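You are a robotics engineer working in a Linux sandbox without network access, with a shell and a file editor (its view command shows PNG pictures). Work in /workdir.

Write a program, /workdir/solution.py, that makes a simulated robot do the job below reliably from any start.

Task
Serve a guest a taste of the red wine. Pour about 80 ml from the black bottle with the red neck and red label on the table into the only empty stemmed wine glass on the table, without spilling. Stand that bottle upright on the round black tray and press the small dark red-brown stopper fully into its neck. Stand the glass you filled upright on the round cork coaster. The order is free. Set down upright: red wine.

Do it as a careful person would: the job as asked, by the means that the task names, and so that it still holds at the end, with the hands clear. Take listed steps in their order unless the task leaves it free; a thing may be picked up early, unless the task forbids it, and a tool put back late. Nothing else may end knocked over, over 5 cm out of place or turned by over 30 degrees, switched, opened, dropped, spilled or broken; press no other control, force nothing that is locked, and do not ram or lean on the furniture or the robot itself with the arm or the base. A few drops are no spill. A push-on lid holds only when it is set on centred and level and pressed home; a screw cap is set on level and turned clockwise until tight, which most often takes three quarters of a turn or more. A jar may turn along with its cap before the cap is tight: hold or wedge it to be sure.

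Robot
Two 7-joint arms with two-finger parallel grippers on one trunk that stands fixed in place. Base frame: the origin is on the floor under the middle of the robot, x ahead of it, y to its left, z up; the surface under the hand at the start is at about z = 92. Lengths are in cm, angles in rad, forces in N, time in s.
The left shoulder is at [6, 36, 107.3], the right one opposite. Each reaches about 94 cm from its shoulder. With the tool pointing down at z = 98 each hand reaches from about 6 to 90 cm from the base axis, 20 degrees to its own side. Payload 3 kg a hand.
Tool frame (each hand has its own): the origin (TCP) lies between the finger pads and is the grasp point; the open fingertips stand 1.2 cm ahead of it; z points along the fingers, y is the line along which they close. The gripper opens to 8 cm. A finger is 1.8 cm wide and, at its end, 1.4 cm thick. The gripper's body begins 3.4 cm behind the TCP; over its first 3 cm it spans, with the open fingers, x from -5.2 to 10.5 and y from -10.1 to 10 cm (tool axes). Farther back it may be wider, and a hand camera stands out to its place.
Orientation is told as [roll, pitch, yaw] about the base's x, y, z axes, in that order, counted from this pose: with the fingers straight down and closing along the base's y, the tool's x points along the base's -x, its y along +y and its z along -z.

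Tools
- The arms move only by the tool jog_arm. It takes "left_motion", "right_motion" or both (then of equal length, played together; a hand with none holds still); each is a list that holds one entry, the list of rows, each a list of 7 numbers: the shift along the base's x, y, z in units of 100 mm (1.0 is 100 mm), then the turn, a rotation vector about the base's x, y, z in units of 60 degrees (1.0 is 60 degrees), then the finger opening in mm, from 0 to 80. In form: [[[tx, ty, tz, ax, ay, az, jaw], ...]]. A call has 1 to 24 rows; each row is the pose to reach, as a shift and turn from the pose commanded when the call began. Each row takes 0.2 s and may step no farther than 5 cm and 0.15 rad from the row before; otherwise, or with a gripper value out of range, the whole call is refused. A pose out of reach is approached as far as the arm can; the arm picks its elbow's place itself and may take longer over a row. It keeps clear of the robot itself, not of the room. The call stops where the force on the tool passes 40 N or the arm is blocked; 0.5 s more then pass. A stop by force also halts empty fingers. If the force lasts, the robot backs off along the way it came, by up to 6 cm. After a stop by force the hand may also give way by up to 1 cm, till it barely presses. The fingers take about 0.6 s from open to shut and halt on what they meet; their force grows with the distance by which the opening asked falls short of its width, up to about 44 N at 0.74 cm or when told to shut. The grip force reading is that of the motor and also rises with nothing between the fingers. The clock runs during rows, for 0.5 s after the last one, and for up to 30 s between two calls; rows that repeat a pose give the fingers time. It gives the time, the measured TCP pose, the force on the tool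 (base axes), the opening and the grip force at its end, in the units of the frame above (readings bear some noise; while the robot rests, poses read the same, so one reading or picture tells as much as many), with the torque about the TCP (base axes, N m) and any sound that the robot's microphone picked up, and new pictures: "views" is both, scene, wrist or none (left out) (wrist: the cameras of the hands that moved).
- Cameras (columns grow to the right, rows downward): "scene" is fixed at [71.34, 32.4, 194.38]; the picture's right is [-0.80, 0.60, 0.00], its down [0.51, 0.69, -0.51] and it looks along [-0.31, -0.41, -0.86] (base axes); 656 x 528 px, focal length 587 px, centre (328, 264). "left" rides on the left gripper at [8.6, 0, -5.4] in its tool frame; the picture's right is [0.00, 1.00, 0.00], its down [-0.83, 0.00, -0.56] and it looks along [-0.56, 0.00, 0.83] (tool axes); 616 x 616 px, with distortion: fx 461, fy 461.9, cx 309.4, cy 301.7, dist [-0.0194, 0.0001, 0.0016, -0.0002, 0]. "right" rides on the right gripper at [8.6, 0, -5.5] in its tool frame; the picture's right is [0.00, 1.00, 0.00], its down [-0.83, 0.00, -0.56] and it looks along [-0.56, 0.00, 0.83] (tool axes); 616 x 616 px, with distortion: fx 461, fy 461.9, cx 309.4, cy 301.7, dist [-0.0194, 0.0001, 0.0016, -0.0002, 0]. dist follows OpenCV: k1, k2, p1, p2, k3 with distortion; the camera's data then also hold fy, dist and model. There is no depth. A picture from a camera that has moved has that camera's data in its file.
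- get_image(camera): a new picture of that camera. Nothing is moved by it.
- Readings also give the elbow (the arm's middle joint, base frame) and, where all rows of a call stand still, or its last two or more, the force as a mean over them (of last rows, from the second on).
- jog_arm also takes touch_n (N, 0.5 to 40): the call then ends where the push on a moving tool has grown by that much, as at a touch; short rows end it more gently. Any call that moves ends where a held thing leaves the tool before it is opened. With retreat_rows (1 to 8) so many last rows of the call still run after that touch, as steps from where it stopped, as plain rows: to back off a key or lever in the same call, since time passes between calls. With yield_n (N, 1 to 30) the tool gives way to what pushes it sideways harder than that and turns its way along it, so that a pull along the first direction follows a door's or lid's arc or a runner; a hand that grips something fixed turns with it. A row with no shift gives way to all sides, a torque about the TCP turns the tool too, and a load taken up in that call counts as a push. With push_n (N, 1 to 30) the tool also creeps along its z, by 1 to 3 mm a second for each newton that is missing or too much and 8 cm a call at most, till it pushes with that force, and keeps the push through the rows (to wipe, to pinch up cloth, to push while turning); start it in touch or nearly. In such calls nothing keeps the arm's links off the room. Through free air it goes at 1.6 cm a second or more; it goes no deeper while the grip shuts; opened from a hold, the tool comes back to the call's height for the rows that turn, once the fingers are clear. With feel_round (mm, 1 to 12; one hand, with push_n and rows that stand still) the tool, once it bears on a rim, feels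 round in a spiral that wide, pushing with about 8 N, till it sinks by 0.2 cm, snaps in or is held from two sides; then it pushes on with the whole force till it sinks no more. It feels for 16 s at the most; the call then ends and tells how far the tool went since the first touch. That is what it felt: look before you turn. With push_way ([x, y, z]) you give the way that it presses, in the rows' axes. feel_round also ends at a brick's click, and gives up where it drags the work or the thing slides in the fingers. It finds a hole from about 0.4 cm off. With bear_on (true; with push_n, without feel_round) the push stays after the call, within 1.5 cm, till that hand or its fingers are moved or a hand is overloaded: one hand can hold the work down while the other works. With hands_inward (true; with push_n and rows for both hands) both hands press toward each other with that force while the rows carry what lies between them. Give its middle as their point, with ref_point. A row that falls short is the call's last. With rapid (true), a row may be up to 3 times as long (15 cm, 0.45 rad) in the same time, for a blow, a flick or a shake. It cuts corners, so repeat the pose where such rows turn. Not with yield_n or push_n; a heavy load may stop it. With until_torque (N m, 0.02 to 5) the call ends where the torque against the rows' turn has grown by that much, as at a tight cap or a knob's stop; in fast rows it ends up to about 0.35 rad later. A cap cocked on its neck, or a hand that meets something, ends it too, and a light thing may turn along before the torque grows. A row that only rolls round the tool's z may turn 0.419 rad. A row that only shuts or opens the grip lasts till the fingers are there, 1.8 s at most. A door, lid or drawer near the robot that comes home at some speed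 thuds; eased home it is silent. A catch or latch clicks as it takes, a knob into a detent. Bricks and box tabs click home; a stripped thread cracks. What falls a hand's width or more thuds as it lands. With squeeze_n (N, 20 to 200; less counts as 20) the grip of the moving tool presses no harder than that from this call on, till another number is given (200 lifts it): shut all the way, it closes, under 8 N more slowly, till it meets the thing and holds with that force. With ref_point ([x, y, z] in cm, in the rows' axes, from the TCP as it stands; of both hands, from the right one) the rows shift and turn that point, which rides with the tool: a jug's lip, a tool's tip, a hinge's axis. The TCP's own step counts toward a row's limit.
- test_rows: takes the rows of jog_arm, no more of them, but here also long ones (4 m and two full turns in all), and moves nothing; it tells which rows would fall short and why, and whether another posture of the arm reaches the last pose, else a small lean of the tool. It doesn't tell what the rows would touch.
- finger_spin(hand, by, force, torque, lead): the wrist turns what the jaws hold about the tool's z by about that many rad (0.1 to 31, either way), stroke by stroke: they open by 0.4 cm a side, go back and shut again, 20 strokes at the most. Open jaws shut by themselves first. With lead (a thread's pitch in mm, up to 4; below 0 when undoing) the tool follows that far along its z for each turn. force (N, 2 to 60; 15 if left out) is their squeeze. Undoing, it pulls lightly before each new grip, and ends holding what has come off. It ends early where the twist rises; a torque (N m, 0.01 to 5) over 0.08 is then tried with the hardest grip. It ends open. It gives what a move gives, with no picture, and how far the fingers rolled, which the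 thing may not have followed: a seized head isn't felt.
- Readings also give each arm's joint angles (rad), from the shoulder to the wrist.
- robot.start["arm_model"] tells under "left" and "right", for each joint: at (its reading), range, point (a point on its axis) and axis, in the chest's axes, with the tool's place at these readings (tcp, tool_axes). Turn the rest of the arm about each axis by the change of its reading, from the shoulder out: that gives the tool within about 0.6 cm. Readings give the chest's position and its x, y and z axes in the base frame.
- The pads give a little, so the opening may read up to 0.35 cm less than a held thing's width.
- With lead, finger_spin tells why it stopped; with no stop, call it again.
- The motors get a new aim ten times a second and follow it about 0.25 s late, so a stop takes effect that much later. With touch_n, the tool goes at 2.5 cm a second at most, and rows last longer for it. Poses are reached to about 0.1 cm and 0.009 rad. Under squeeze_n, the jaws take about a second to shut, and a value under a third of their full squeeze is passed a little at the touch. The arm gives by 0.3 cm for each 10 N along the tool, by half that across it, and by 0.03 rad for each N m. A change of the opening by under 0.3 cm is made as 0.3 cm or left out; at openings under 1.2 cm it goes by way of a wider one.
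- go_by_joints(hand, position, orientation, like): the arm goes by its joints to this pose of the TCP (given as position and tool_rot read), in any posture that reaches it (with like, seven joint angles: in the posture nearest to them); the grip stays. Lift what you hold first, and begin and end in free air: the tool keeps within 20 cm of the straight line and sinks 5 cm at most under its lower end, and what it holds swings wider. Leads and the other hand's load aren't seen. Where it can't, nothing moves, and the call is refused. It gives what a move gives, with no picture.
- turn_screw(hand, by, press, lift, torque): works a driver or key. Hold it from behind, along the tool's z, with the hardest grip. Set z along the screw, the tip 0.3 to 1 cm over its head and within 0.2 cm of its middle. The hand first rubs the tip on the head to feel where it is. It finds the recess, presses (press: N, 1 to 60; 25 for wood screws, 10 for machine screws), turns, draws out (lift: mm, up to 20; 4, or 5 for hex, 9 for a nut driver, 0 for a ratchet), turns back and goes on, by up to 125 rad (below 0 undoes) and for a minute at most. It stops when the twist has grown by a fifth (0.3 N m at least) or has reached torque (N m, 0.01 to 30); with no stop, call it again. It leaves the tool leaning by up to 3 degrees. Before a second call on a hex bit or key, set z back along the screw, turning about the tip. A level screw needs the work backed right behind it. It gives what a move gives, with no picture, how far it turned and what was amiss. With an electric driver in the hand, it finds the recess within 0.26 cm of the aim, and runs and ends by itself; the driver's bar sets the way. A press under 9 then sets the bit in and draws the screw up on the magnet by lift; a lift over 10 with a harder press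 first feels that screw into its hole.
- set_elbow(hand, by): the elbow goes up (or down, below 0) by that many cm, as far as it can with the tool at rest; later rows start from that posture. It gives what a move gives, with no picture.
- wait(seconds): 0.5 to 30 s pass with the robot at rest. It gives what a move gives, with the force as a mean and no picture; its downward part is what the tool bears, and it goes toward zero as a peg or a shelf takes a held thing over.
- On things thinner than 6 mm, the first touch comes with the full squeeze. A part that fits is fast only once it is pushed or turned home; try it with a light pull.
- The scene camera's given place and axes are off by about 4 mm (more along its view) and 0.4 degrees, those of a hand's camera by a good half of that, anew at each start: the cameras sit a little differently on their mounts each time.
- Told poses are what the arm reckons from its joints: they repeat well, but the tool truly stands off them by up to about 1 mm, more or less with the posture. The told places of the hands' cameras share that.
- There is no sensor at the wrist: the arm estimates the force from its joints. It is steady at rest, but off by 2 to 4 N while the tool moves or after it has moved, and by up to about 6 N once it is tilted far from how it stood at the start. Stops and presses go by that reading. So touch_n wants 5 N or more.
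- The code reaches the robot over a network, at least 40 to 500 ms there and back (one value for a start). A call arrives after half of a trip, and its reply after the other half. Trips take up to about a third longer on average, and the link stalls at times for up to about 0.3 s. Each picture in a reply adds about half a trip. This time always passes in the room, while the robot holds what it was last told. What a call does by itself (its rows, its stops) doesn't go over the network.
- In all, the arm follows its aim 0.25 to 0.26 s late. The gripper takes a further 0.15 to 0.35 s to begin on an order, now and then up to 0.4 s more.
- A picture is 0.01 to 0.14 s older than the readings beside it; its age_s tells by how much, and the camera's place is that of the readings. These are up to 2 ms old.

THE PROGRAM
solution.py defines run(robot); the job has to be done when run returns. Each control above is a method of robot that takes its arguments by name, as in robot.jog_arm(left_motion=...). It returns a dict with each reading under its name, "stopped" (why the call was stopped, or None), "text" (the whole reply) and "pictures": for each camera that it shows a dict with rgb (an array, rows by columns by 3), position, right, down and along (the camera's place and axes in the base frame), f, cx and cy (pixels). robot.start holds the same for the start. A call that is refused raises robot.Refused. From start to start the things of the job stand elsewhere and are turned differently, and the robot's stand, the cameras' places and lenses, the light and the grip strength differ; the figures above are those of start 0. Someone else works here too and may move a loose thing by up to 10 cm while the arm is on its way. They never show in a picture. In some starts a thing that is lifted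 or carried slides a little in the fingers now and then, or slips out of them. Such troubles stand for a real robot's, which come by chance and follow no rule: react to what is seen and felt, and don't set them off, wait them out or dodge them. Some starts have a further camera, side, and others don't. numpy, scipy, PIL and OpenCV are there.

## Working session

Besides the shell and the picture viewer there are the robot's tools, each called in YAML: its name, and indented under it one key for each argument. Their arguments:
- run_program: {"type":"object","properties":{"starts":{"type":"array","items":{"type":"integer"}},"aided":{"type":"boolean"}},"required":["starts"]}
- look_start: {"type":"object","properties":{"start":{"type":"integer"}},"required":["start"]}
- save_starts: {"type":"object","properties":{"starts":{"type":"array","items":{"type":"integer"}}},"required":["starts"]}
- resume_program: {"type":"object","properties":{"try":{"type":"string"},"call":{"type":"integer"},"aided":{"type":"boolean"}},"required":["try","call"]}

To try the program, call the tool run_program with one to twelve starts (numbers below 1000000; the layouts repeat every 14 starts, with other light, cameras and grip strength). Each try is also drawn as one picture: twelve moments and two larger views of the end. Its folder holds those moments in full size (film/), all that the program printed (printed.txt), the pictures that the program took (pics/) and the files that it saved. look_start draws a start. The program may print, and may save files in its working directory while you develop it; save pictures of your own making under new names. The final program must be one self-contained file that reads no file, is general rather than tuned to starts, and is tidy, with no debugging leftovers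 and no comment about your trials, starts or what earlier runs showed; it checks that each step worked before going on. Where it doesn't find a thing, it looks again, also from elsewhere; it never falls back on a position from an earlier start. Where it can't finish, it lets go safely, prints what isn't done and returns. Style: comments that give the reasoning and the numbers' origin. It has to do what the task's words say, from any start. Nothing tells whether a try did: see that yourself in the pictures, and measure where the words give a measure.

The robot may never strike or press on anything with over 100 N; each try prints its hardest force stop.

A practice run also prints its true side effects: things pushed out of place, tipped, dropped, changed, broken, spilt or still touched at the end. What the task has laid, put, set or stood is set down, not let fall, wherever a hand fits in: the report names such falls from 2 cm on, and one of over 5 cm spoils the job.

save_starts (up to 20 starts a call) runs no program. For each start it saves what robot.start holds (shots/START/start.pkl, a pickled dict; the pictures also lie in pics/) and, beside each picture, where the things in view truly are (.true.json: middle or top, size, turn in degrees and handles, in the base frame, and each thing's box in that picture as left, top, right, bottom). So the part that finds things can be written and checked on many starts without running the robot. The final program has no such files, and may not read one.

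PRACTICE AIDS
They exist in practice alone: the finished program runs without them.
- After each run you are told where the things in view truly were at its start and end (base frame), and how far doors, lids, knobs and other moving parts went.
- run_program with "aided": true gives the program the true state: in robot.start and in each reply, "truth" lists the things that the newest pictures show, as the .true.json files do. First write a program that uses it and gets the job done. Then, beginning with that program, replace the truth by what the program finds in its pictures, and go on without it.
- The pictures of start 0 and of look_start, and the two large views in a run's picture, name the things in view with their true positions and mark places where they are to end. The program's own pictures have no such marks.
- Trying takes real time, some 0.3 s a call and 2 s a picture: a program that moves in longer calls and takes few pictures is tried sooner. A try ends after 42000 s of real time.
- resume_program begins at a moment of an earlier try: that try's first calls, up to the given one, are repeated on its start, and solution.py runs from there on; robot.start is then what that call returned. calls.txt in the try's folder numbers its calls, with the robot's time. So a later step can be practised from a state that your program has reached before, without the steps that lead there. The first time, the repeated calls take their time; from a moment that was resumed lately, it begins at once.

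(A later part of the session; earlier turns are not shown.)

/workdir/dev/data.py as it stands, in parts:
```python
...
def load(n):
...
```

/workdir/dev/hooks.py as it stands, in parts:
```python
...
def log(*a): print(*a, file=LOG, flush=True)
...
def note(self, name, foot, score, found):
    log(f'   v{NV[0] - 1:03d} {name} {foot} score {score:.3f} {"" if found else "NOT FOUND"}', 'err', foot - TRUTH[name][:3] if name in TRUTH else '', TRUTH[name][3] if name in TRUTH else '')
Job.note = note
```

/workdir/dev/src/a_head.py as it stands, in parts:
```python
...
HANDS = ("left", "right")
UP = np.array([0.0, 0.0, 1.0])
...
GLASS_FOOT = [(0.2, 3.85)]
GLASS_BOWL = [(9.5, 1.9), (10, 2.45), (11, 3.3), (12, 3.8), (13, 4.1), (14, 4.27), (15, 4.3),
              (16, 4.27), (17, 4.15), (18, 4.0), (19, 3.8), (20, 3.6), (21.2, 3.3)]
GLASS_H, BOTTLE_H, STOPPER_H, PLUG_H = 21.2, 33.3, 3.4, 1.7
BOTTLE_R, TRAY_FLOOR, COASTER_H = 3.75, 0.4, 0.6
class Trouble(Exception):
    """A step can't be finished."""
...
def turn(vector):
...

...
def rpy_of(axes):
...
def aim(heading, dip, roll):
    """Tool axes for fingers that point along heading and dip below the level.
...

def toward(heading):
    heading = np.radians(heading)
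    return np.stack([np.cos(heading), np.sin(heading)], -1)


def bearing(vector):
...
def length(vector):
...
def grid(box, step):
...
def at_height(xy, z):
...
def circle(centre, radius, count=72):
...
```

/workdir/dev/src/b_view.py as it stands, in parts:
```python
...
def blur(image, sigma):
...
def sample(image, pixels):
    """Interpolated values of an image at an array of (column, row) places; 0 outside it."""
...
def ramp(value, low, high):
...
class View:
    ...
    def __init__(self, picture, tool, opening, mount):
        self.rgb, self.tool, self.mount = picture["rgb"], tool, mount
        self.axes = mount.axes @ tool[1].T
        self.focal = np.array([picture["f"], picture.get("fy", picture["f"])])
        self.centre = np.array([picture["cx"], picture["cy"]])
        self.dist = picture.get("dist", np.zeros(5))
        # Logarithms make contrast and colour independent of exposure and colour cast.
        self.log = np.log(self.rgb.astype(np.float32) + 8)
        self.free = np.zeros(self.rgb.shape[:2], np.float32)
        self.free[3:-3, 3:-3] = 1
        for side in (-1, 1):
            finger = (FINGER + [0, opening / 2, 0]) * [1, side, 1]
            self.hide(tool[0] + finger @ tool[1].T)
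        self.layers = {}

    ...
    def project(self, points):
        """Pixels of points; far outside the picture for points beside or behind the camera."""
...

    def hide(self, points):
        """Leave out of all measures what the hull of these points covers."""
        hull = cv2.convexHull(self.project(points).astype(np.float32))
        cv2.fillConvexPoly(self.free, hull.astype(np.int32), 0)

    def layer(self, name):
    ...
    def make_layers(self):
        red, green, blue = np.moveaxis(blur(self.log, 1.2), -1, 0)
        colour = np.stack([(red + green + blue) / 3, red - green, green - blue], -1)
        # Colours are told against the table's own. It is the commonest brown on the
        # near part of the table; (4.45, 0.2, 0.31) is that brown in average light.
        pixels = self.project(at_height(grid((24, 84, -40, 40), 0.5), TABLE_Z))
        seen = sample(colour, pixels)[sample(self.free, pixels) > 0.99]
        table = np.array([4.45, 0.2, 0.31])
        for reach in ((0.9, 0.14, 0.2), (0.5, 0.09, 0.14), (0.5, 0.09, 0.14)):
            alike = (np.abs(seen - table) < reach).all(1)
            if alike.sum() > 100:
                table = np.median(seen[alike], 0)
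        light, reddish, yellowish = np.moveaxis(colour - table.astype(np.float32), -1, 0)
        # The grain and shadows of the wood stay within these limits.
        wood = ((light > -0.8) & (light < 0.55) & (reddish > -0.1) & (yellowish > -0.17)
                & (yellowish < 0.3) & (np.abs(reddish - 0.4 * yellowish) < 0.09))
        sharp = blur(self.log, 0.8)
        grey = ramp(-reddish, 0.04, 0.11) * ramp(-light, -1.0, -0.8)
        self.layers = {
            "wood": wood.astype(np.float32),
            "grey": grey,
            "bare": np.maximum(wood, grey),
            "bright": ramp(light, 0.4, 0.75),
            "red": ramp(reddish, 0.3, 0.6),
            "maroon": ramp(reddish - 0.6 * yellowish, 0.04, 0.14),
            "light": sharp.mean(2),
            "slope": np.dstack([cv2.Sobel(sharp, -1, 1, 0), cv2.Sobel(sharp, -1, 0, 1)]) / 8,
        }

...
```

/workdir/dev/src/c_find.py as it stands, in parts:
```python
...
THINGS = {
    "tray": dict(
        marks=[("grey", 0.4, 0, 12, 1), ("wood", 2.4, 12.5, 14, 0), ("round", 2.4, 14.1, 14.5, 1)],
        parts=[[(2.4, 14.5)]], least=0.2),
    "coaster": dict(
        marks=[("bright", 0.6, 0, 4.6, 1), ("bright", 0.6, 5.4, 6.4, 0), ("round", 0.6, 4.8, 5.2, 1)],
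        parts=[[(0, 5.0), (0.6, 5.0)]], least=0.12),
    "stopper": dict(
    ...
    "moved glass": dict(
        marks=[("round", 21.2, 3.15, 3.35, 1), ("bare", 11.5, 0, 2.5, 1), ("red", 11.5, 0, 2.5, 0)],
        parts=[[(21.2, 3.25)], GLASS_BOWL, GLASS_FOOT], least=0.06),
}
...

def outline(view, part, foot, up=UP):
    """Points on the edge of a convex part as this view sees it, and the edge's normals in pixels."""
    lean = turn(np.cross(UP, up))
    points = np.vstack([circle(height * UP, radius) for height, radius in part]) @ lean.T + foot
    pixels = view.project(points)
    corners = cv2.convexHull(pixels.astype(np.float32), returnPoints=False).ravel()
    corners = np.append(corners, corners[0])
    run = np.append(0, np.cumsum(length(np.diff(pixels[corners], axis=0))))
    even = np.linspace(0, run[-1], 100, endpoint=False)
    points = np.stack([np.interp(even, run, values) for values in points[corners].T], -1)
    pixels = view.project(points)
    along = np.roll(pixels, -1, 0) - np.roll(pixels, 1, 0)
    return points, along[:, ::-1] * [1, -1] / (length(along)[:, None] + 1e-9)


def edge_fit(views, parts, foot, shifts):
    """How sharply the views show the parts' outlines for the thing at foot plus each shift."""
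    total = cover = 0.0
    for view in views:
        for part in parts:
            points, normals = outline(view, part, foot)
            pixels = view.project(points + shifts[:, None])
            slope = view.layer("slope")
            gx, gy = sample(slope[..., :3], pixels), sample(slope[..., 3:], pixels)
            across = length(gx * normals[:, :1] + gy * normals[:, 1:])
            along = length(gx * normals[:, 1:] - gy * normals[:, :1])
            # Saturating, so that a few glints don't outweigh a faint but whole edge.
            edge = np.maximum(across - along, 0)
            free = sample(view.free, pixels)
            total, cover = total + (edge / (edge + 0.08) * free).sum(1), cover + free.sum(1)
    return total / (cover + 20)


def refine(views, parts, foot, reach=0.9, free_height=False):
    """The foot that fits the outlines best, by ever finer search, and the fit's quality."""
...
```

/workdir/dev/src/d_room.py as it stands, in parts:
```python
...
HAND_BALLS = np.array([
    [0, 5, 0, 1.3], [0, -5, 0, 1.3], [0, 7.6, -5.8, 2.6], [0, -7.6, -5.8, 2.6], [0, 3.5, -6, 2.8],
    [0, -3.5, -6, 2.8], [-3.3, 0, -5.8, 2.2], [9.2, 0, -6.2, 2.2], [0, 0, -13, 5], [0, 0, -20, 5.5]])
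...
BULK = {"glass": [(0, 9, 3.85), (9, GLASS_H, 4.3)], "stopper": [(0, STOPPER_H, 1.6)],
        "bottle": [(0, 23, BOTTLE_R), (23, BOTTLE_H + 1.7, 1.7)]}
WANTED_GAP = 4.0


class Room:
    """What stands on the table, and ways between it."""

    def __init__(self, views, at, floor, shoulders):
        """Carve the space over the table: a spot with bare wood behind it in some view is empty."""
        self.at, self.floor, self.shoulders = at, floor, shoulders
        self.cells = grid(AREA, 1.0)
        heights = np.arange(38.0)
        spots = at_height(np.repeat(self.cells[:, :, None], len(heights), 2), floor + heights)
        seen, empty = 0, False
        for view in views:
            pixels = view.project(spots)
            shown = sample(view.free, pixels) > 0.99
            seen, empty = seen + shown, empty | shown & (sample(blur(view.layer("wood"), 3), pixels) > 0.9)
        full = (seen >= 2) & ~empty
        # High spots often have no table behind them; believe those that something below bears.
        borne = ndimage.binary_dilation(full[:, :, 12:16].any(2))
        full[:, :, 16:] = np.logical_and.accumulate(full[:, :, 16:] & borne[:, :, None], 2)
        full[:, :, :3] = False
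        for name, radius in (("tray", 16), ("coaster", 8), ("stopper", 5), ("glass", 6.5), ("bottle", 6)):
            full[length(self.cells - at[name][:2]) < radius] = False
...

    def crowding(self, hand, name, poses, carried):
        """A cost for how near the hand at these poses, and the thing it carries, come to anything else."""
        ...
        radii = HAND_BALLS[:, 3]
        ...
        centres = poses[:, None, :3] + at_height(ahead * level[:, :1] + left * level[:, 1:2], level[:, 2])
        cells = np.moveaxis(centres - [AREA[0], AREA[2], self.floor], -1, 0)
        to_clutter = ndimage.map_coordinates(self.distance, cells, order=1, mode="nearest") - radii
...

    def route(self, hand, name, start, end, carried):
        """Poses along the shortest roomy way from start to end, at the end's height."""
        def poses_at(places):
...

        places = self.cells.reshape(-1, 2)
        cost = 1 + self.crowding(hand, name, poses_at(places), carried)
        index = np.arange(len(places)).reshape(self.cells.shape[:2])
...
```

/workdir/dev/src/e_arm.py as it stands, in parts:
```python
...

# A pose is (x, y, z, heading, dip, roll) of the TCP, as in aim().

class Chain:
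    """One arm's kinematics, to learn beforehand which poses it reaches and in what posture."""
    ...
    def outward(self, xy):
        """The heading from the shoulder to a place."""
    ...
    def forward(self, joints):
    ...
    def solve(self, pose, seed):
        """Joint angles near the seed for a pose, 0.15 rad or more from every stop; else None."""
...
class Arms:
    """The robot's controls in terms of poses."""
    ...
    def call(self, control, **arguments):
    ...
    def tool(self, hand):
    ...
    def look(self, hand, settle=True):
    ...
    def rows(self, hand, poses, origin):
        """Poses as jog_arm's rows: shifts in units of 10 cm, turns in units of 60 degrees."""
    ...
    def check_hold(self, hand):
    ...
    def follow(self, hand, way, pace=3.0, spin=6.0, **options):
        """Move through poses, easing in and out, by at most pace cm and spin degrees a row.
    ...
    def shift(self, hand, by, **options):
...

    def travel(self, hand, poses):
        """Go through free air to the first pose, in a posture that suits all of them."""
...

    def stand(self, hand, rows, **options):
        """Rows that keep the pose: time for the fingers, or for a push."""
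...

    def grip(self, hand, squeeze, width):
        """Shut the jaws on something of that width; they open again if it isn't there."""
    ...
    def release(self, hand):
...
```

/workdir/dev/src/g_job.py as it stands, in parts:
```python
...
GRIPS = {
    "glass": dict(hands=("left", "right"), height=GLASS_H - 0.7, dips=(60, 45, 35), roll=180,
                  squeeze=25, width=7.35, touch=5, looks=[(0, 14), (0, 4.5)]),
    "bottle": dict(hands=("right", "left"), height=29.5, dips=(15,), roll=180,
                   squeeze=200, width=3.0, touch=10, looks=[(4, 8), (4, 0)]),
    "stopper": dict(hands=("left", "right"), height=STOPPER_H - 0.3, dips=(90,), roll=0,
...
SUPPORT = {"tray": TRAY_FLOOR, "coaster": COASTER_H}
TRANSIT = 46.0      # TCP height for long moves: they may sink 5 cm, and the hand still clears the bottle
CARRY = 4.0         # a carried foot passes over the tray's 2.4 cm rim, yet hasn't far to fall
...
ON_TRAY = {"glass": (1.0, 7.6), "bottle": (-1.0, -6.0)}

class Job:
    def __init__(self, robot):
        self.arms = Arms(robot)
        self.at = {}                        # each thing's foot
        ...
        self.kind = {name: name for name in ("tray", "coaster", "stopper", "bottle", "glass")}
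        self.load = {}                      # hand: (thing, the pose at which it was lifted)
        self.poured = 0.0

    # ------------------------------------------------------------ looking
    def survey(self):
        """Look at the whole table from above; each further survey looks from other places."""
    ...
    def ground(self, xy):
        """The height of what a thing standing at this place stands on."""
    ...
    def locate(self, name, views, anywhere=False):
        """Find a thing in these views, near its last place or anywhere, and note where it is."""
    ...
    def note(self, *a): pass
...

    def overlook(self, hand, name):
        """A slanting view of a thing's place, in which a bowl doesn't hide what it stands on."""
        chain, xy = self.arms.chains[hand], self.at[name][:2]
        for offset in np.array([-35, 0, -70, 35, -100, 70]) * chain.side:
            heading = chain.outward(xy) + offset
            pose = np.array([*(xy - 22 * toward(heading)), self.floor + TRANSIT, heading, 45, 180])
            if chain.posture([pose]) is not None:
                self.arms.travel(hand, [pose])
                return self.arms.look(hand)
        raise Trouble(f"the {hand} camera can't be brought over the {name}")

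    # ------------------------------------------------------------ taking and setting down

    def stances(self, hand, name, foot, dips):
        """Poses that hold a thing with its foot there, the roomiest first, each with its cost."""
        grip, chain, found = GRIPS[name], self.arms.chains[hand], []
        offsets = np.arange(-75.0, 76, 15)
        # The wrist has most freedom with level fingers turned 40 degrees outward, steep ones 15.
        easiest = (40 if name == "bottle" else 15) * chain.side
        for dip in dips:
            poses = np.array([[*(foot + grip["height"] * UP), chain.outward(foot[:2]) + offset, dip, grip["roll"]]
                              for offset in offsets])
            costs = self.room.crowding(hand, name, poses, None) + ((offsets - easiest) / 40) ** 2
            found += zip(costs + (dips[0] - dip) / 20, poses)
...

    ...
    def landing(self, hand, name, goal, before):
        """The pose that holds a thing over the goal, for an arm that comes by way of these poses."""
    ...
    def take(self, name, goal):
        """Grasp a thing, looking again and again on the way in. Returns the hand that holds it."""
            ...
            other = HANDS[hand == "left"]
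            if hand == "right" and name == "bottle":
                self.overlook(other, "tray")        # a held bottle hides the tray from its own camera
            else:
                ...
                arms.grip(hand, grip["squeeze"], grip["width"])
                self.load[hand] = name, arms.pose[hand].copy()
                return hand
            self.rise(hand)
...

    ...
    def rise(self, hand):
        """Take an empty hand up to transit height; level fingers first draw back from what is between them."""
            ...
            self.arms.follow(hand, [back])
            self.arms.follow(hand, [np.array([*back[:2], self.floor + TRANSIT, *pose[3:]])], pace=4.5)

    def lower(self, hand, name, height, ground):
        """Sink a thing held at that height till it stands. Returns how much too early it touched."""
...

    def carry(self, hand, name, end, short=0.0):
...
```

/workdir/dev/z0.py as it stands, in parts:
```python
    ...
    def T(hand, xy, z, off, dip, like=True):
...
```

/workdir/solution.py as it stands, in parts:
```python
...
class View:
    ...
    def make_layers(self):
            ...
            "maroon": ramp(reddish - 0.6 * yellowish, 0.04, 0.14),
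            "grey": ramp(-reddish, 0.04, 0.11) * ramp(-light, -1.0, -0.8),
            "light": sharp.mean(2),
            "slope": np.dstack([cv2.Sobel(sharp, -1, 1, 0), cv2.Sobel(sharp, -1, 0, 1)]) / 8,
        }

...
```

```bash
cd /workdir/dev; python3 - <<'EOF'
p='src/b_view.py'; s=open(p).read()
s=s.replace('''        grey = ramp(-reddish, 0.04, 0.11) * ramp(-light, -1.0, -0.8)\n''','')
s=s.replace('''            "grey": grey,
            "bare": np.maximum(wood, grey),''','''            "grey": ramp(-reddish, 0.04, 0.11) * ramp(-light, -1.0, -0.8),
            "dark": ramp(-light, 0.3, 0.7),''')
s=s.replace('''    def hide(self, points):
        """Leave out of all measures what the hull of these points covers."""
        hull = cv2.convexHull(self.project(points).astype(np.float32))
        cv2.fillConvexPoly(self.free, hull.astype(np.int32), 0)
''','''    def cover(self, points):
        """A mask of what the hull of these points covers."""
        hull = cv2.convexHull(self.project(points).astype(np.float32))
        return cv2.fillConvexPoly(np.zeros_like(self.free), hull.astype(np.int32), 1)
''')
s=s.replace("self.hide(tool[0] + finger @ tool[1].T)","self.free *= 1 - self.cover(tool[0] + finger @ tool[1].T)")
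open(p,'w').write(s)

p='src/c_find.py'; s=open(p).read()
s=s.replace('''marks=[("round", 21.2, 3.15, 3.35, 1), ("bare", 11.5, 0, 2.5, 1), ("red", 11.5, 0, 2.5, 0)],
        parts=[[(21.2, 3.25)], GLASS_BOWL, GLASS_FOOT], least=0.06),''','''marks=[("round", 21.2, 3.15, 3.35, 1), ("dark", 11.5, 0, 2.5, 0), ("red", 11.5, 0, 2.5, 0)],
        parts=[[(21.2, 3.25)], GLASS_BOWL, GLASS_FOOT], least=0.06),
    "filled glass": dict(
        marks=[("round", 21.2, 3.15, 3.35, 1), ("dark", 11.5, 0, 2.5, 1), ("red", 11.5, 0, 2.5, 0)],
        parts=[[(21.2, 3.25)], GLASS_BOWL, GLASS_BOWL[:4]], least=0.04),
    "stoppered bottle": dict(
        marks=[("red", 28.6, 0, 0.7, 1), ("red", 29.5, 4.0, 5.0, 0), ("maroon", 35.0, 0, 1.3, 1), ("round", 35.0, 1.45, 1.75, 1)],
        parts=[[(26.5, 1.52), (33.3, 1.52), (35.0, 1.6)], [(35.0, 1.6)]], least=0.008),''')
s=s.replace("parts=[[(2.4, 14.5)]], least=0.2)","parts=[[(2.4, 14.5)]], least=0.08)").replace("least=0.12)","least=0.07)")
s=s.replace('''def outline(view, part, foot, up=UP):
    """Points on the edge of a convex part as this view sees it, and the edge's normals in pixels."""
    lean = turn(np.cross(UP, up))
''','''def outline(view, part, foot, lean=np.eye(3)):
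    """Points on the edge of a convex part as this view sees it, and the edge's normals in pixels."""
''')
s=s.replace("def edge_fit(views, parts, foot, shifts):","def edge_fit(views, parts, foot, shifts, lean=np.eye(3)):").replace("outline(view, part, foot)\n","outline(view, part, foot, lean)\n")
open(p,'w').write(s)

p='src/d_room.py'; s=open(p).read()
s=s.replace('''        """Carve the space over the table: a spot with bare wood behind it in some view is empty."""''','''        """Carve the space over the table: a spot with bare wood or the tray behind it in some view is empty."""''')
s=s.replace('''            seen, empty = seen + shown, empty | shown & (sample(blur(view.layer("wood"), 3), pixels) > 0.9)''','''            bare = np.maximum(view.layer("wood"), view.cover(circle(at["tray"] + 1.2 * UP, 15.5)))
            seen, empty = seen + shown, empty | shown & (sample(blur(bare, 3), pixels) > 0.9)''')
old=s[s.index('    def crowding'):s.index('        cells = np.moveaxis')]
new='''    def crowding(self, hand, name, poses, load=()):
        """A cost for how near the hand at these poses comes to anything but the named thing.

        The poses share their dip and roll; load holds further spheres in the tool frame.
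        """
        balls = np.vstack([HAND_BALLS, *load])
        level, radii = balls[:, :3] @ aim(0, *poses[0, 4:]).T, balls[:, 3]
        ahead, left = toward(poses[:, 3:4]), toward(poses[:, 3:4] + 90)
        centres = poses[:, None, :3] + at_height(ahead * level[:, :1] + left * level[:, 1:2], level[:, 2])
'''
s=s.replace(old,new)
s=s.replace('''WANTED_GAP = 4.0

''','''WANTED_GAP = 4.0


def load_balls(name, height, up):
    """Spheres in the tool frame for a thing that is held at that height; up is its axis there."""
    return [np.append((level - height) * up, radius) for bottom, top, radius in BULK[name]
            for level in np.linspace(bottom + radius, max(top - radius, bottom + radius), 3)]

''')
s=s.replace('''    def route(self, hand, name, start, end, carried):
        """Poses along the shortest roomy way from start to end, at the end's height."""''','''    def route(self, hand, name, start, end, height):
        """Poses along the shortest roomy way from start to end, for a thing held at that height."""''')
s=s.replace("poses_at(places), carried)","poses_at(places), load_balls(name, height, UP @ aim(*start[3:])))")
open(p,'w').write(s)

p='src/e_arm.py'; s=open(p).read()
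old=s[s.index('    def travel'):s.index('    def stand')]
new='''    def swing(self, hand, place, axes, posture, splits=2):
        """A move by the joints. One that the robot refuses as too sweeping is made in halves."""
        try:
            self.readings = self.robot.go_by_joints(hand=hand, position=place.tolist(),
                                                    orientation=rpy_of(axes).tolist(), like=posture.tolist())
        except self.robot.Refused:
            middle = (posture + self.readings[hand + "_joint angles"]) / 2
            halfway, turned = self.chains[hand].forward(middle)[:2]
            halfway[2] = (place[2] + self.tool(hand)[0][2]) / 2
            return (splits > 0 and self.swing(hand, halfway, turned, middle, splits - 1)
                    and self.swing(hand, place, axes, posture, splits - 1))
        if self.readings["stopped"]:
            self.pose[hand] = pose_of(*self.tool(hand))
            raise Trouble(f"the {hand} arm was stopped: {self.readings['stopped']}")
        return True

    def travel(self, hand, poses):
        """Go through free air to the first pose, in a posture that suits all of them."""
        chain, goal = self.chains[hand], poses[0]
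        # Joint moves don't go near full stretch; there they end short, and rows do the rest.
        for short in (0, 8, 16):
            entry = goal - [*(short * toward(chain.outward(goal[:2]))), 0, 0, 0, 0]
            posture = chain.posture([entry, *poses])
            if posture is not None and posture[3] > 0.9 and self.swing(hand, entry[:3], aim(*entry[3:]), posture):
                self.pose[hand] = entry
                if short:
                    self.follow(hand, [goal])
                return
        self.pose[hand] = pose_of(*self.tool(hand))
        raise Trouble(f"the {hand} arm finds no way to {np.round(goal[:3])}")

'''
s=s.replace(old,new)
s=s.replace('''# A pose is (x, y, z, heading, dip, roll) of the TCP, as in aim().

''','')
open(p,'w').write(s)

p='src/a_head.py'; s=open(p).read()
s=s.replace('''def toward(heading):''','''def pose_of(place, axes):
    """A pose is (x, y, z, heading, dip, roll) of the TCP, with the angles of aim()."""
    heading = bearing(axes[:, 2])
    dip = -np.degrees(np.arcsin(axes[2, 2]))
    return np.array([*place, heading, dip, bearing(axes[:, 0] @ aim(heading, dip, 0)) % 360])


def toward(heading):''')
open(p,'w').write(s)

p='src/g_job.py'; s=open(p).read()
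old=s[s.index('    def overlook'):s.index('    # ------------------------------------------------------------ taking')]
new='''    def overlook(self, hand, name):
        """A slanting view of a thing's place, in which a bowl doesn't hide what it stands on."""
        chain, xy = self.arms.chains[hand], self.at[name][:2]
        for offset in np.array([-25, 0, -50, 25, -75, 50, -100]) * chain.side:
            heading = chain.outward(xy) + offset
            pose = np.array([*(xy - 17 * toward(heading)), self.floor + TRANSIT, heading, 90, 0])
            if length(pose[:3] - self.arms.tool(hand)[0]) < 1.5:
                return self.arms.look(hand, settle=False)
            if chain.posture([pose]) is not None:
                self.arms.travel(hand, [pose])
                return self.arms.look(hand)
        raise Trouble(f"the {hand} camera can't be brought over the {name}")

    def confirm(self, hand, target, *names):
        """Look at the tray or coaster and at what should stand on it."""
        view = self.overlook(hand, target)
        for name in (target, *names):
            if not self.locate(name, [view]):
                raise Trouble(f"the {name} isn't to be seen where it was")

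'''
s=s.replace(old,new)
s=s.replace("self.room.crowding(hand, name, poses, None)","self.room.crowding(hand, name, poses)")
s=s.replace('''            if hand == "right" and name == "bottle":
                self.overlook(other, "tray")        # a held bottle hides the tray from its own camera''','''            if name == "bottle":
                self.overlook(other, "tray")        # a held bottle hides the tray from its own camera''')
s=s.replace('''                self.load[hand] = name, arms.pose[hand].copy()
''','''                self.load[hand] = name, grip["height"], arms.pose[hand].copy()
''')
old=s[s.index('    def lower'):]
new='''    def carry(self, hand, end, short=0.0):
        """Take the load to a pose, or to that far short of it, round whatever stands in the way."""
        name, height, _ = self.load[hand]
        way = self.room.route(hand, name, self.arms.pose[hand], end, height)
        way = way[length(way[:, :2] - end[:2]) >= short]
        if len(way):
            self.arms.follow(hand, way, pace=2.5, spin=4.0)

    def put(self, hand):
        """Sink the load till it stands, let go and withdraw."""
        arms = self.arms
        name, height, _ = self.load[hand]
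        xy = arms.pose[hand][:2]
        drop = arms.pose[hand][2] - height - self.floor + 1.0
        if not arms.shift(hand, -drop * UP, pace=0.45, touch_n=GRIPS[name]["touch"]):
            raise Trouble(f"the {name} met nothing to stand on")
        # A touch far too early means a rim or some other thing under the foot.
        if arms.tool(hand)[0][2] - height - self.ground(xy) > 1.8:
            raise Trouble(f"something is in the way under the {name}")
        self.at[name] = at_height(xy, self.ground(xy))
        if self.kind[name] == "glass":
            self.kind[name] = "moved glass"
        arms.release(hand)
        del self.load[hand]
        self.rise(hand)

    def bring(self, name, target, offset, tolerance):
        """See to it that the glass or bottle stands on the target, at that offset from its middle."""
        arms = self.arms

        def goal():
            return self.at[target] + at_height(offset, SUPPORT[target])

        for _ in range(4):
            if length(self.at[name] - goal()) < tolerance:
                return
            hand = self.take(name, goal())
            watcher = HANDS[hand == "left"] if name == "bottle" else hand
            arms.shift(hand, (self.floor + CARRY - self.at[name][2]) * UP, pace=1.0)
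            # Look for the target again from 13 cm off, where the load doesn't yet hide it.
            for short in (13, 0):
                end = self.landing(hand, name, goal(), [arms.pose[hand]])
                if end is None:
                    raise Trouble(f"the {target} has moved out of this grasp's reach")
                self.carry(hand, end, short)
                if short:
                    self.locate(target, [arms.look(watcher)])
            self.put(hand)
            self.confirm(watcher, target, name)
        raise Trouble(f"the {name} doesn't stay on the {target}")

    def let_go(self):
        """After a trouble: stand any load where it was taken from, and bring both hands up."""
        arms = self.arms
        for hand in HANDS[::-1]:
            try:
                if arms.held[hand] is not None:
                    name, height, origin = self.load[hand]
                    over = origin.copy()
                    over[2] = max(self.floor + CARRY + height, arms.pose[hand][2])
                    arms.shift(hand, (over[2] - arms.pose[hand][2]) * UP)
                    self.carry(hand, over)
                    arms.follow(hand, [origin + [0, 0, 2.5, 0, 0, 0]])
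                    self.put(hand)
            except Slipped as trouble:
                print(trouble)
            arms.release(hand)
            self.load.pop(hand, None)
            self.rise(hand)

    # ------------------------------------------------------------ the steps

    def serve(self):
        """Bring glass and bottle to the tray, and pour."""
        pour = Pour(self)
        for name, (ahead, left) in ON_TRAY.items():
            self.bring(name, "tray", ahead * toward(pour.heading) + left * toward(pour.heading + 90), 1.2)
        pour.run()

    def stopper_in_hand(self, view):
        """Where the held stopper's foot is, in the same picture and with the same errors as the mouth."""
        foot = view.tool[0] - GRIPS["stopper"]["height"] * UP
        return refine([view], HELD_STOPPER, foot, 0.8, free_height=True)[0]

    def stopper(self):
        """Set the stopper into the neck of the bottle on the tray and press it home."""
        arms, height = self.arms, GRIPS["stopper"]["height"]
        self.bring("bottle", "tray", np.zeros(2), 8.5)
        hand = self.take("stopper", self.at["bottle"] + (BOTTLE_H + HOVER) * UP)
        end = self.landing(hand, "stopper", self.at["bottle"] + (BOTTLE_H + HOVER) * UP, [arms.pose[hand]])
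        if end is None:
            raise Trouble("the bottle's mouth is out of reach")
        arms.shift(hand, (end[2] - arms.pose[hand][2]) * UP)
        self.carry(hand, end)
        for _ in range(6):
            view = arms.look(hand)
            if not self.locate("bottle", [view]):
                raise Trouble("the bottle's mouth isn't to be seen")
            plug = self.stopper_in_hand(view)
            self.note("plug", plug - view.tool[0], 0, True)
            miss = self.at["bottle"][:2] - view.tool[0][:2]
            if length(miss) < 0.1:
                break
            arms.shift(hand, [*miss, 0])
        seat = self.at["bottle"][2] + BOTTLE_H - PLUG_H
        arms.shift(hand, -(HOVER - 0.7) * UP, pace=1.0)
        arms.look(hand)
        arms.shift(hand, -2.8 * UP, pace=0.3, touch_n=5)
        proud = arms.tool(hand)[0][2] - height - seat
        self.note("proud", np.array([proud]), 0, True)
        arms.look(hand)
        arms.stand(hand, 15, push_n=30)
        proud = arms.tool(hand)[0][2] - height - seat
        self.note("proud", np.array([proud]), 0, True)
        arms.look(hand)
        if proud > 0.8:
            raise Trouble("the stopper doesn't go into the neck")
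        arms.release(hand)
        del self.load[hand], self.kind["stopper"]
        self.kind["bottle"] = "stoppered bottle"
        self.at["stopper"] = at_height(self.at["bottle"][:2], seat)
        arms.shift(hand, 4 * UP)
        arms.look(hand)
        self.corked = True
        self.rise(hand)

    def deliver(self):
        self.bring("glass", "coaster", np.zeros(2), 0.8)
'''
s=s.replace(old,new)
s=s.replace("        self.poured = 0.0\n","        self.poured, self.corked = 0.0, False\n")
s=s.replace("# hand: (thing, the pose at which it was lifted)","# hand: (thing, the height it is held at, the pose it was lifted from)")
s=s.replace('''

class Job:''','''HOVER = 3.5         # the plug over the mouth: the mouth is then where the stopper's top was at the last look
HELD_STOPPER = [[(0, 0.85), (1.7, 0.85)], [(1.7, 1.6), (3.4, 1.6)]]


class Job:''')
s=s.replace('''            self.arms.follow(hand, [np.array([*back[:2], self.floor + TRANSIT, *pose[3:]])], pace=4.5)''','''            top = np.array([*back[:2], self.floor + TRANSIT, *pose[3:]])
            while top[2] > back[2] and self.arms.chains[hand].solve(top, self.arms.joints(hand)) is None:
                top[:2] -= 3 * toward(self.arms.chains[hand].outward(top[:2]))
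                top[2] -= 1
            self.arms.follow(hand, [top], pace=4.5)''') if False else s
open(p,'w').write(s)
EOF
cat > src/f_pour.py <<'EOF'


# ---------------------------------------------------------------- pouring

SERVING = 80.0      # ml
# What the bowl holds (ml) up to a height, from its outline.
CAPACITY = np.array([(9.5, 0), (10, 6), (11, 29), (12, 64.5), (13, 109), (14, 159), (15, 212)])
# The mouth's way: tilt, how far left of the glass's axis, and height. It comes in over the
# rim before any wine can run, and stays 1 cm short because the stream arcs forward.
MOUTH_WAY = np.array([(0, -13.6, 36.6), (30, -6, 34.6), (55, -1, 26.4), (70, -1, 24.8), (90, -1.2, 23.8)])
BODY_GRIP = 12.6    # about the filled bottle's centre of mass; the palm then clears the tray's rim
DRY_TILT = 75.0     # even a full bottle keeps its wine up to about 80 degrees
EYE_LEVEL = 12.9    # just over the wine's surface, which then shows as a line
NECK = [(27.2, 1.52), (33.3, 1.52)]


class Gauge:
    """Reads the wine in the glass from how far up the bowl has darkened."""

    def __init__(self, view, foot):
        self.heights = np.arange(9.6, 15, 0.04)
        radii = np.interp(self.heights, *np.transpose(GLASS_BOWL))
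        across = at_height(toward(bearing(foot - view.eye) + 90), 0.0)
        spread = radii[:, None] * np.linspace(-0.75, 0.75, 61)
        self.points = foot + self.heights[:, None, None] * UP + spread[..., None] * across
        self.empty = self.light(view)
        # Where the room behind the bowl is as dark as wine, nothing can be told.
        self.weight = ramp(self.empty, 3.6, 4.3)

    def light(self, view):
        return sample(blur(view.log.mean(2), 1.0), view.project(self.points))

    def read(self, view):
        darker = ramp(self.empty - self.light(view), 0.2, 0.6)
        votes = ((darker - 0.5) * self.weight).mean(1)
        level = self.heights[np.append(0, np.cumsum(votes))[:-1].argmax()]
        return np.interp(level - 0.1, *CAPACITY.T)


class Pour:
    """The right hand tilts the bottle to the left over the glass; the left hand's camera watches."""

    def __init__(self, job):
        self.job, self.arms = job, job.arms
        self.mouth = np.array([BOTTLE_H - BODY_GRIP, 0, 0.5])       # in the right tool's frame
        # With level fingers the right wrist rolls freely only when turned some 38 degrees outward.
        self.heading = self.arms.chains["right"].outward(job.at["tray"][:2] + [0, -6]) - 38

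    @property
    def tilt(self):
        return 180 - self.arms.pose["right"][5]

    def pose(self, tilt):
        left, height = (np.interp(tilt, MOUTH_WAY[:, 0], values) for values in MOUTH_WAY.T[1:])
        mouth = self.job.at["glass"] + at_height(left * toward(self.heading + 90), height)
        return np.append(mouth - aim(self.heading, 0, 180 - tilt) @ self.mouth, [self.heading, 0, 180 - tilt])

    def tilt_to(self, tilt, spin=4.0):
        self.arms.follow("right", [self.pose(angle) for angle in np.linspace(self.tilt, tilt, 20)[1:]], spin=spin)

    def take_bottle(self):
        """Grasp the bottle round its body with level fingers, coming from behind."""
        job, arms = self.job, self.arms

        def pose(back, height=BODY_GRIP):
            return np.append(job.at["bottle"] + at_height(-back * toward(self.heading), height), [self.heading, 0, 180])

        planned = job.at["bottle"]
        arms.travel("right", [pose(8, TRANSIT - 4), pose(8), pose(0.5), self.pose(45), self.pose(90)])
        arms.follow("right", [pose(8)], pace=4.5)
        job.confirm("left", "tray", "glass", "bottle")
        if length(job.at["bottle"] - planned) > 1.5:
            raise Trouble("the bottle was moved")
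        # The body fills the jaws to 2.5 mm a side, so this hand's own camera has the last word.
        view = arms.look("right", settle=False)
        job.at["bottle"] = refine([view], [[(0, BOTTLE_R), (21, BOTTLE_R)]], job.at["bottle"], 0.7)[0]
        job.note("bottle", job.at["bottle"], 0, True)
        arms.follow("right", [pose(6)])
        if arms.follow("right", [pose(0.5)], pace=1.0, touch_n=7):
            raise Trouble("the hand met the bottle on its way round it")
        arms.grip("right", 200, 2 * BOTTLE_R)
        job.load["right"] = "bottle", BODY_GRIP, arms.pose["right"].copy()

    def watch(self):
        """Bring the left camera to the wine's level, 27 cm from the glass."""
        job, arms, choices = self.job, self.arms, []
        # From 60 degrees to the right, the bottle is never behind the bowl.
        for offset in (-60, -52, -68, -44, -76):
            heading = self.heading + offset
            eye = job.at["glass"] + at_height(-27 * toward(heading), EYE_LEVEL)
            pose = np.append(eye - aim(heading, 36, 0) @ arms.mounts["left"].place, [heading, 36, 0])
            way = [pose + [0, 0, 26, 0, 0, 0], pose]
            if arms.chains["left"].posture(way) is not None:
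                choices.append((job.room.crowding("left", None, pose[None])[0] + abs(offset + 60) / 8, way))
        if not choices:
            raise Trouble("the left camera can't be brought beside the glass")
        way = min(choices, key=lambda choice: choice[0])[1]
        arms.travel("left", way)
        arms.follow("left", way[1:], pace=4.0)
        return arms.look("left")

    def find_mouth(self, view, reach):
        """Where the mouth is in the right tool's frame; the bottle can only slide between the pads."""
        place, axes = self.arms.tool("right")
        lean = axes[:, [1, 2, 0]]
        foot = place + axes @ self.mouth - BOTTLE_H * axes[:, 0]
        slides = grid((-reach, reach + 0.01, -reach, reach + 0.01), 0.15).reshape(-1, 2)
        shifts = slides @ axes[:, [0, 2]].T
        foil = foot + np.linspace(27.8, 31.8, 9)[:, None] * axes[:, 0]
        red = sample(view.layer("red"), view.project(foil + shifts[:, None])).mean(1)
        score = red * edge_fit([view], [NECK, NECK[1:]], foot, shifts, lean)
        self.job.note("mouth", self.mouth + np.insert(slides[score.argmax()], 1, 0), score.max(), True)
        return self.mouth + np.insert(slides[score.argmax()], 1, 0), score.max()

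    def flow(self, gauge):
        """Tilt on by the gauge's readings, till the wine on its way will make up the serving."""
        arms, job, times, amounts = self.arms, self.job, [], []
        while self.tilt < 99:
            view = arms.look("left", settle=False)
            times.append(arms.readings["clock"])
            amounts.append(gauge.read(view))
            job.poured = amounts[-1]
            cycle = min(np.diff(times)[-3:], default=1.0)
            rate = max(amounts[-1] - np.interp(times[-1] - 2, times, amounts), 0) / 2
            job.note("flow", np.array([times[-1], self.tilt, amounts[-1], rate]), 0, True)
            if amounts[-1] + rate * (0.4 + 1.1 * cycle) >= SERVING:
                return
            wanted = np.clip((SERVING - amounts[-1]) / 4, 3, 7)
            step = np.clip(cycle * (0.05 * (wanted - rate) + rate / 45), -0.5, 0.5)
            arms.nudge("right", self.pose(self.tilt + step))
        raise Trouble("the bottle has run dry")

    def run(self):
        job, arms = self.job, self.arms
        job.overlook("left", "tray")
        self.take_bottle()
        view = self.watch()
        job.note("glass", *refine([view], THINGS["glass"]["parts"], job.at["glass"], 0.8, True), True)
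        arms.follow("right", [self.pose(0)], pace=1.0)
        try:
            self.tilt_to(DRY_TILT)
            view = arms.look("left")
            self.find_mouth(view, 3.0)
            gauge = Gauge(view, job.at["glass"])
            self.flow(gauge)
            self.tilt_to(DRY_TILT, spin=8.0)
            arms.call("wait", seconds=1.5)
            job.poured = gauge.read(arms.look("left"))
            job.note("poured", np.array([job.poured]), 0, True)
        finally:
            if job.poured > 20:
                job.kind["glass"] = "filled glass"
            if arms.held["right"] is not None:
                self.tilt_to(0)
        arms.follow("right", [job.load["right"][2] + [0, 0, 2, 0, 0, 0]])
        job.put("right")
        job.rise("left")
        job.confirm("left", "tray", "glass", "bottle")
EOF
python3 - <<'EOF'
p='/workdir/dev/src/e_arm.py'; s=open(p).read()
s=s.replace('''    def swing(self''','''    def nudge(self, hand, pose):
        """One short row, counted from the last aim so that the arm's small errors don't add up."""
        origin = self.pose[hand][:3], aim(*self.pose[hand][3:])
        stopped = self.call("jog_arm", **{hand + "_motion": self.rows(hand, [pose], origin)})
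        self.pose[hand] = pose
        self.check_hold(hand)
        if stopped:
            raise Trouble(f"the {hand} arm was stopped: {stopped}")

    def swing(self''')
open(p,'w').write(s)
p='/workdir/dev/hooks.py'; s=open(p).read()
s=s.replace("""'err', foot - TRUTH[name][:3] if name in TRUTH else '', TRUTH[name][3] if name in TRUTH else '')""","""*(('err', foot - TRUTH[name][:3], TRUTH[name][3]) if name in TRUTH else ()))""")
s+='''_swing = Arms.swing
def swing(self, hand, place, axes, posture, splits=2):
    t = self.readings['clock']; ok = _swing(self, hand, place, axes, posture, splits); r = self.readings
    log(f"{r['clock']:6.1f} swing{splits} {hand[0]} {'ok' if ok else 'REFUSED'} {pose_of(place, axes)} q{np.array(r[hand + '_joint angles']).round(1)} like{posture.round(1)}")
    return ok
Arms.swing = swing
'''
open(p,'w').write(s)
EOF
cat > z2.py <<'EOF'
def dry(self, gauge): self.job.note('dry', np.array([gauge.read(self.arms.look('left'))]), gauge.weight.mean(), True)
Pour.flow = dry
def run(robot):
    j = Job(robot)
    try:
        j.survey(); log('floor', j.floor, [m.place for m in j.arms.mounts.values()])
        for step in (j.serve, j.stopper, j.deliver):
            log('STEP', step.__name__); step()
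        print('DONE', j.arms.readings['clock'])
    except Trouble as t:
        print('TROUBLE', t); log('TROUBLE', t)
    except Exception:
        import traceback; log(traceback.format_exc()); print(traceback.format_exc()[-600:])
EOF
./build.sh z2.py; python3 t13.py | awk '{print $1,$2,$(NF-4),$(NF-2)}' | tr '\n' ';'
```

```text
010_start0 7 0.267 0.0528;010_start0 8 0.257 0.1121;010_start0 9 0.272 0.0660;010_start0 12 0.134 0.0425;010_start0 13 0.177 0.0417;010_start0 14 0.174 0.0501;010_start0 15 0.165 0.0406;010_start0 16 0.137 0.0408;010_start0 17 0.196 0.0592;010_start0 18 0.171 0.0478;010_start0 19 0.162 0.0406;010_start0 20 0.136 0.0408;010_start9 7 0.302 0.0593;010_start9 8 0.303 0.1179;010_start9 9 0.220 0.0611;010_start9 12 0.123 0.0415;010_start9 13 0.123 0.0432;
```

run_program:
  starts: [0,1,4,7,9,11]
  aided: true

```text
start 0: the program ran to its end; ended at 55 s after 28 calls; force stops 0; side effects: white glass is still touched; picture: runs/012_start0/film.png
truly, at the start (base frame, cm): red wine bottle middle [71.6, -8.0, 108.6], turned -160.0 degrees; white wine glass middle [73.3, 3.6, 102.6], turned -91.0 degrees; round tray middle [50.3, 2.2, 93.2], turned -88.0 degrees; coaster middle [27.5, -27.7, 92.3], turned 16.0 degrees
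truly, at the end (base frame, cm): red wine bottle middle [71.6, -8.0, 108.6], turned -160.0 degrees; white wine glass middle [66.2, 7.7, 106.7], turned -82.0 degrees; round tray middle [50.3, 2.2, 93.2], turned -88.0 degrees; coaster middle [27.5, -27.7, 92.3], turned 16.0 degrees; red wine glass middle [86.0, -9.2, 102.8], turned -90.0 degrees; sparkling wine bottle middle [88.0, 23.4, 107.2], turned -90.0 degrees; bottle cloth middle [95.9, 7.2, 102.2], its own corners [[99.8, 16.5, 92.3], [87.2, 3.3, 92.6], [91.8, -5.2, 93.9], [107.1, 10.7, 94.3]], 46% lying open; wine bucket middle [97.0, 6.0, 99.3], turned -58.0 degrees; dark chocolate middle [52.1, -24.9, 93.3], turned 109.0 degrees; dark chocolate middle [55.1, -26.1, 93.3], turned 23.0 degrees; small dish middle [53.0, -27.0, 93.0], turned -90.0 degrees
TROUBLE the tray has moved out of this grasp's reach

start 1: the program ran to its end; ended at 189 s after 127 calls; force stops 0; side effects: none; picture: runs/012_start1/film.png
truly, at the start (base frame, cm): red wine bottle middle [69.3, -14.4, 108.6], turned 117.0 degrees; white wine glass middle [75.7, 21.6, 102.6], turned 25.0 degrees; round tray middle [53.2, 8.0, 93.2], turned -90.0 degrees; coaster middle [32.8, -33.7, 92.3], turned 66.0 degrees; red wine stopper middle [32.0, 12.0, 93.7], turned -90.0 degrees
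truly, at the end (base frame, cm): red wine bottle middle [69.3, -14.4, 108.6], turned 117.0 degrees; white wine glass middle [54.2, 15.5, 103.0], turned 13.0 degrees; round tray middle [53.3, 8.0, 93.2], turned -90.0 degrees; coaster middle [32.8, -33.7, 92.3], turned 66.0 degrees
TROUBLE the glass doesn't stay on the tray

start 4: the program ran to its end; ended at 100 s after 56 calls; force stops 0; side effects: none; picture: runs/012_start4/film.png
truly, at the start (base frame, cm): red wine bottle middle [75.7, -30.0, 108.6], turned 93.0 degrees; white wine glass middle [66.1, -11.9, 102.6], turned -97.0 degrees; round tray middle [52.1, 13.6, 93.2], turned -7.0 degrees; coaster middle [32.8, -25.3, 92.3], turned 139.0 degrees
truly, at the end (base frame, cm): red wine bottle middle [75.7, -30.0, 108.6], turned 93.0 degrees; white wine glass middle [52.1, 21.4, 103.0], turned -77.0 degrees; round tray middle [52.1, 13.6, 93.2], turned -7.0 degrees; coaster middle [32.8, -25.3, 92.3], turned 139.0 degrees; jar lid middle [51.2, 43.3, 98.1], turned -96.0 degrees; aroma jar middle [51.2, 43.3, 95.2], turned -96.0 degrees; red wine stopper middle [32.0, 12.0, 93.7], turned -90.0 degrees; jar lid middle [51.0, 51.1, 98.1], turned -87.0 degrees; champagne cork middle [76.7, 32.6, 93.4], turned -20.0 degrees; aroma jar middle [51.0, 51.1, 95.2], turned -87.0 degrees; sparkling wine bottle middle [88.0, 23.4, 107.2], turned -90.0 degrees; jar lid middle [51.4, 58.9, 98.1], turned -94.0 degrees; champagne flute middle [91.0, 30.6, 102.8], turned -90.0 degrees; champagne flute middle [88.5, 38.6, 102.8], turned -90.0 degrees; red wine glass middle [83.5, 47.1, 102.8], turned -90.0 degrees; aroma jar middle [51.4, 58.9, 95.2], turned -94.0 degrees
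TROUBLE the left hand lost its hold

start 7: the program ran to its end; ended at 185 s after 125 calls; force stops 0; side effects: none; picture: runs/012_start7/film.png
truly, at the start (base frame, cm): red wine bottle middle [86.1, -34.3, 108.6], turned -3.0 degrees; white wine glass middle [63.9, -18.6, 102.6], turned -98.0 degrees; round tray middle [61.6, 7.7, 93.2], turned -92.0 degrees; coaster middle [37.1, -27.6, 92.3], turned -89.0 degrees
truly, at the end (base frame, cm): red wine bottle middle [86.1, -34.3, 108.6], turned -3.0 degrees; white wine glass middle [63.1, 15.2, 103.0], turned -76.0 degrees; round tray middle [61.6, 7.7, 93.2], turned -92.0 degrees; coaster middle [37.1, -27.6, 92.3], turned -89.0 degrees; jar lid middle [51.2, 38.3, 98.1], turned -96.0 degrees
TROUBLE the glass doesn't stay on the tray

start 9: the program ran to its end; ended at 214 s after 124 calls; force stops 0; side effects: none; picture: runs/012_start9/film.png
truly, at the start (base frame, cm): red wine bottle middle [85.0, -11.7, 108.6], turned 113.0 degrees; white wine glass middle [77.7, 14.5, 102.6], turned -5.0 degrees; round tray middle [55.3, 20.0, 93.2], turned 94.0 degrees; coaster middle [30.2, 4.6, 92.3], turned -132.0 degrees
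truly, at the end (base frame, cm): red wine bottle middle [85.0, -11.7, 108.6], turned 113.0 degrees; white wine glass middle [55.3, 27.4, 103.0], turned 2.0 degrees; round tray middle [55.3, 20.0, 93.2], turned 94.0 degrees; coaster middle [30.2, 4.6, 92.3], turned -132.0 degrees
TROUBLE the glass doesn't stay on the tray

start 11: the program ran to its end; ended at 198 s after 128 calls; force stops 0; side effects: none; picture: runs/012_start11/film.png
truly, at the start (base frame, cm): red wine bottle middle [74.7, -23.2, 108.6], turned 151.0 degrees; white wine glass middle [81.2, 1.8, 102.6], turned -96.0 degrees; round tray middle [57.8, 10.2, 93.2], turned -103.0 degrees; coaster middle [32.0, -33.2, 92.3], turned 31.0 degrees
truly, at the end (base frame, cm): red wine bottle middle [74.7, -23.2, 108.6], turned 151.0 degrees; white wine glass middle [58.9, 17.7, 103.0], turned -91.0 degrees; round tray middle [57.8, 10.2, 93.2], turned -103.0 degrees; coaster middle [32.0, -33.2, 92.3], turned 31.0 degrees
TROUBLE the glass doesn't stay on the tray
```

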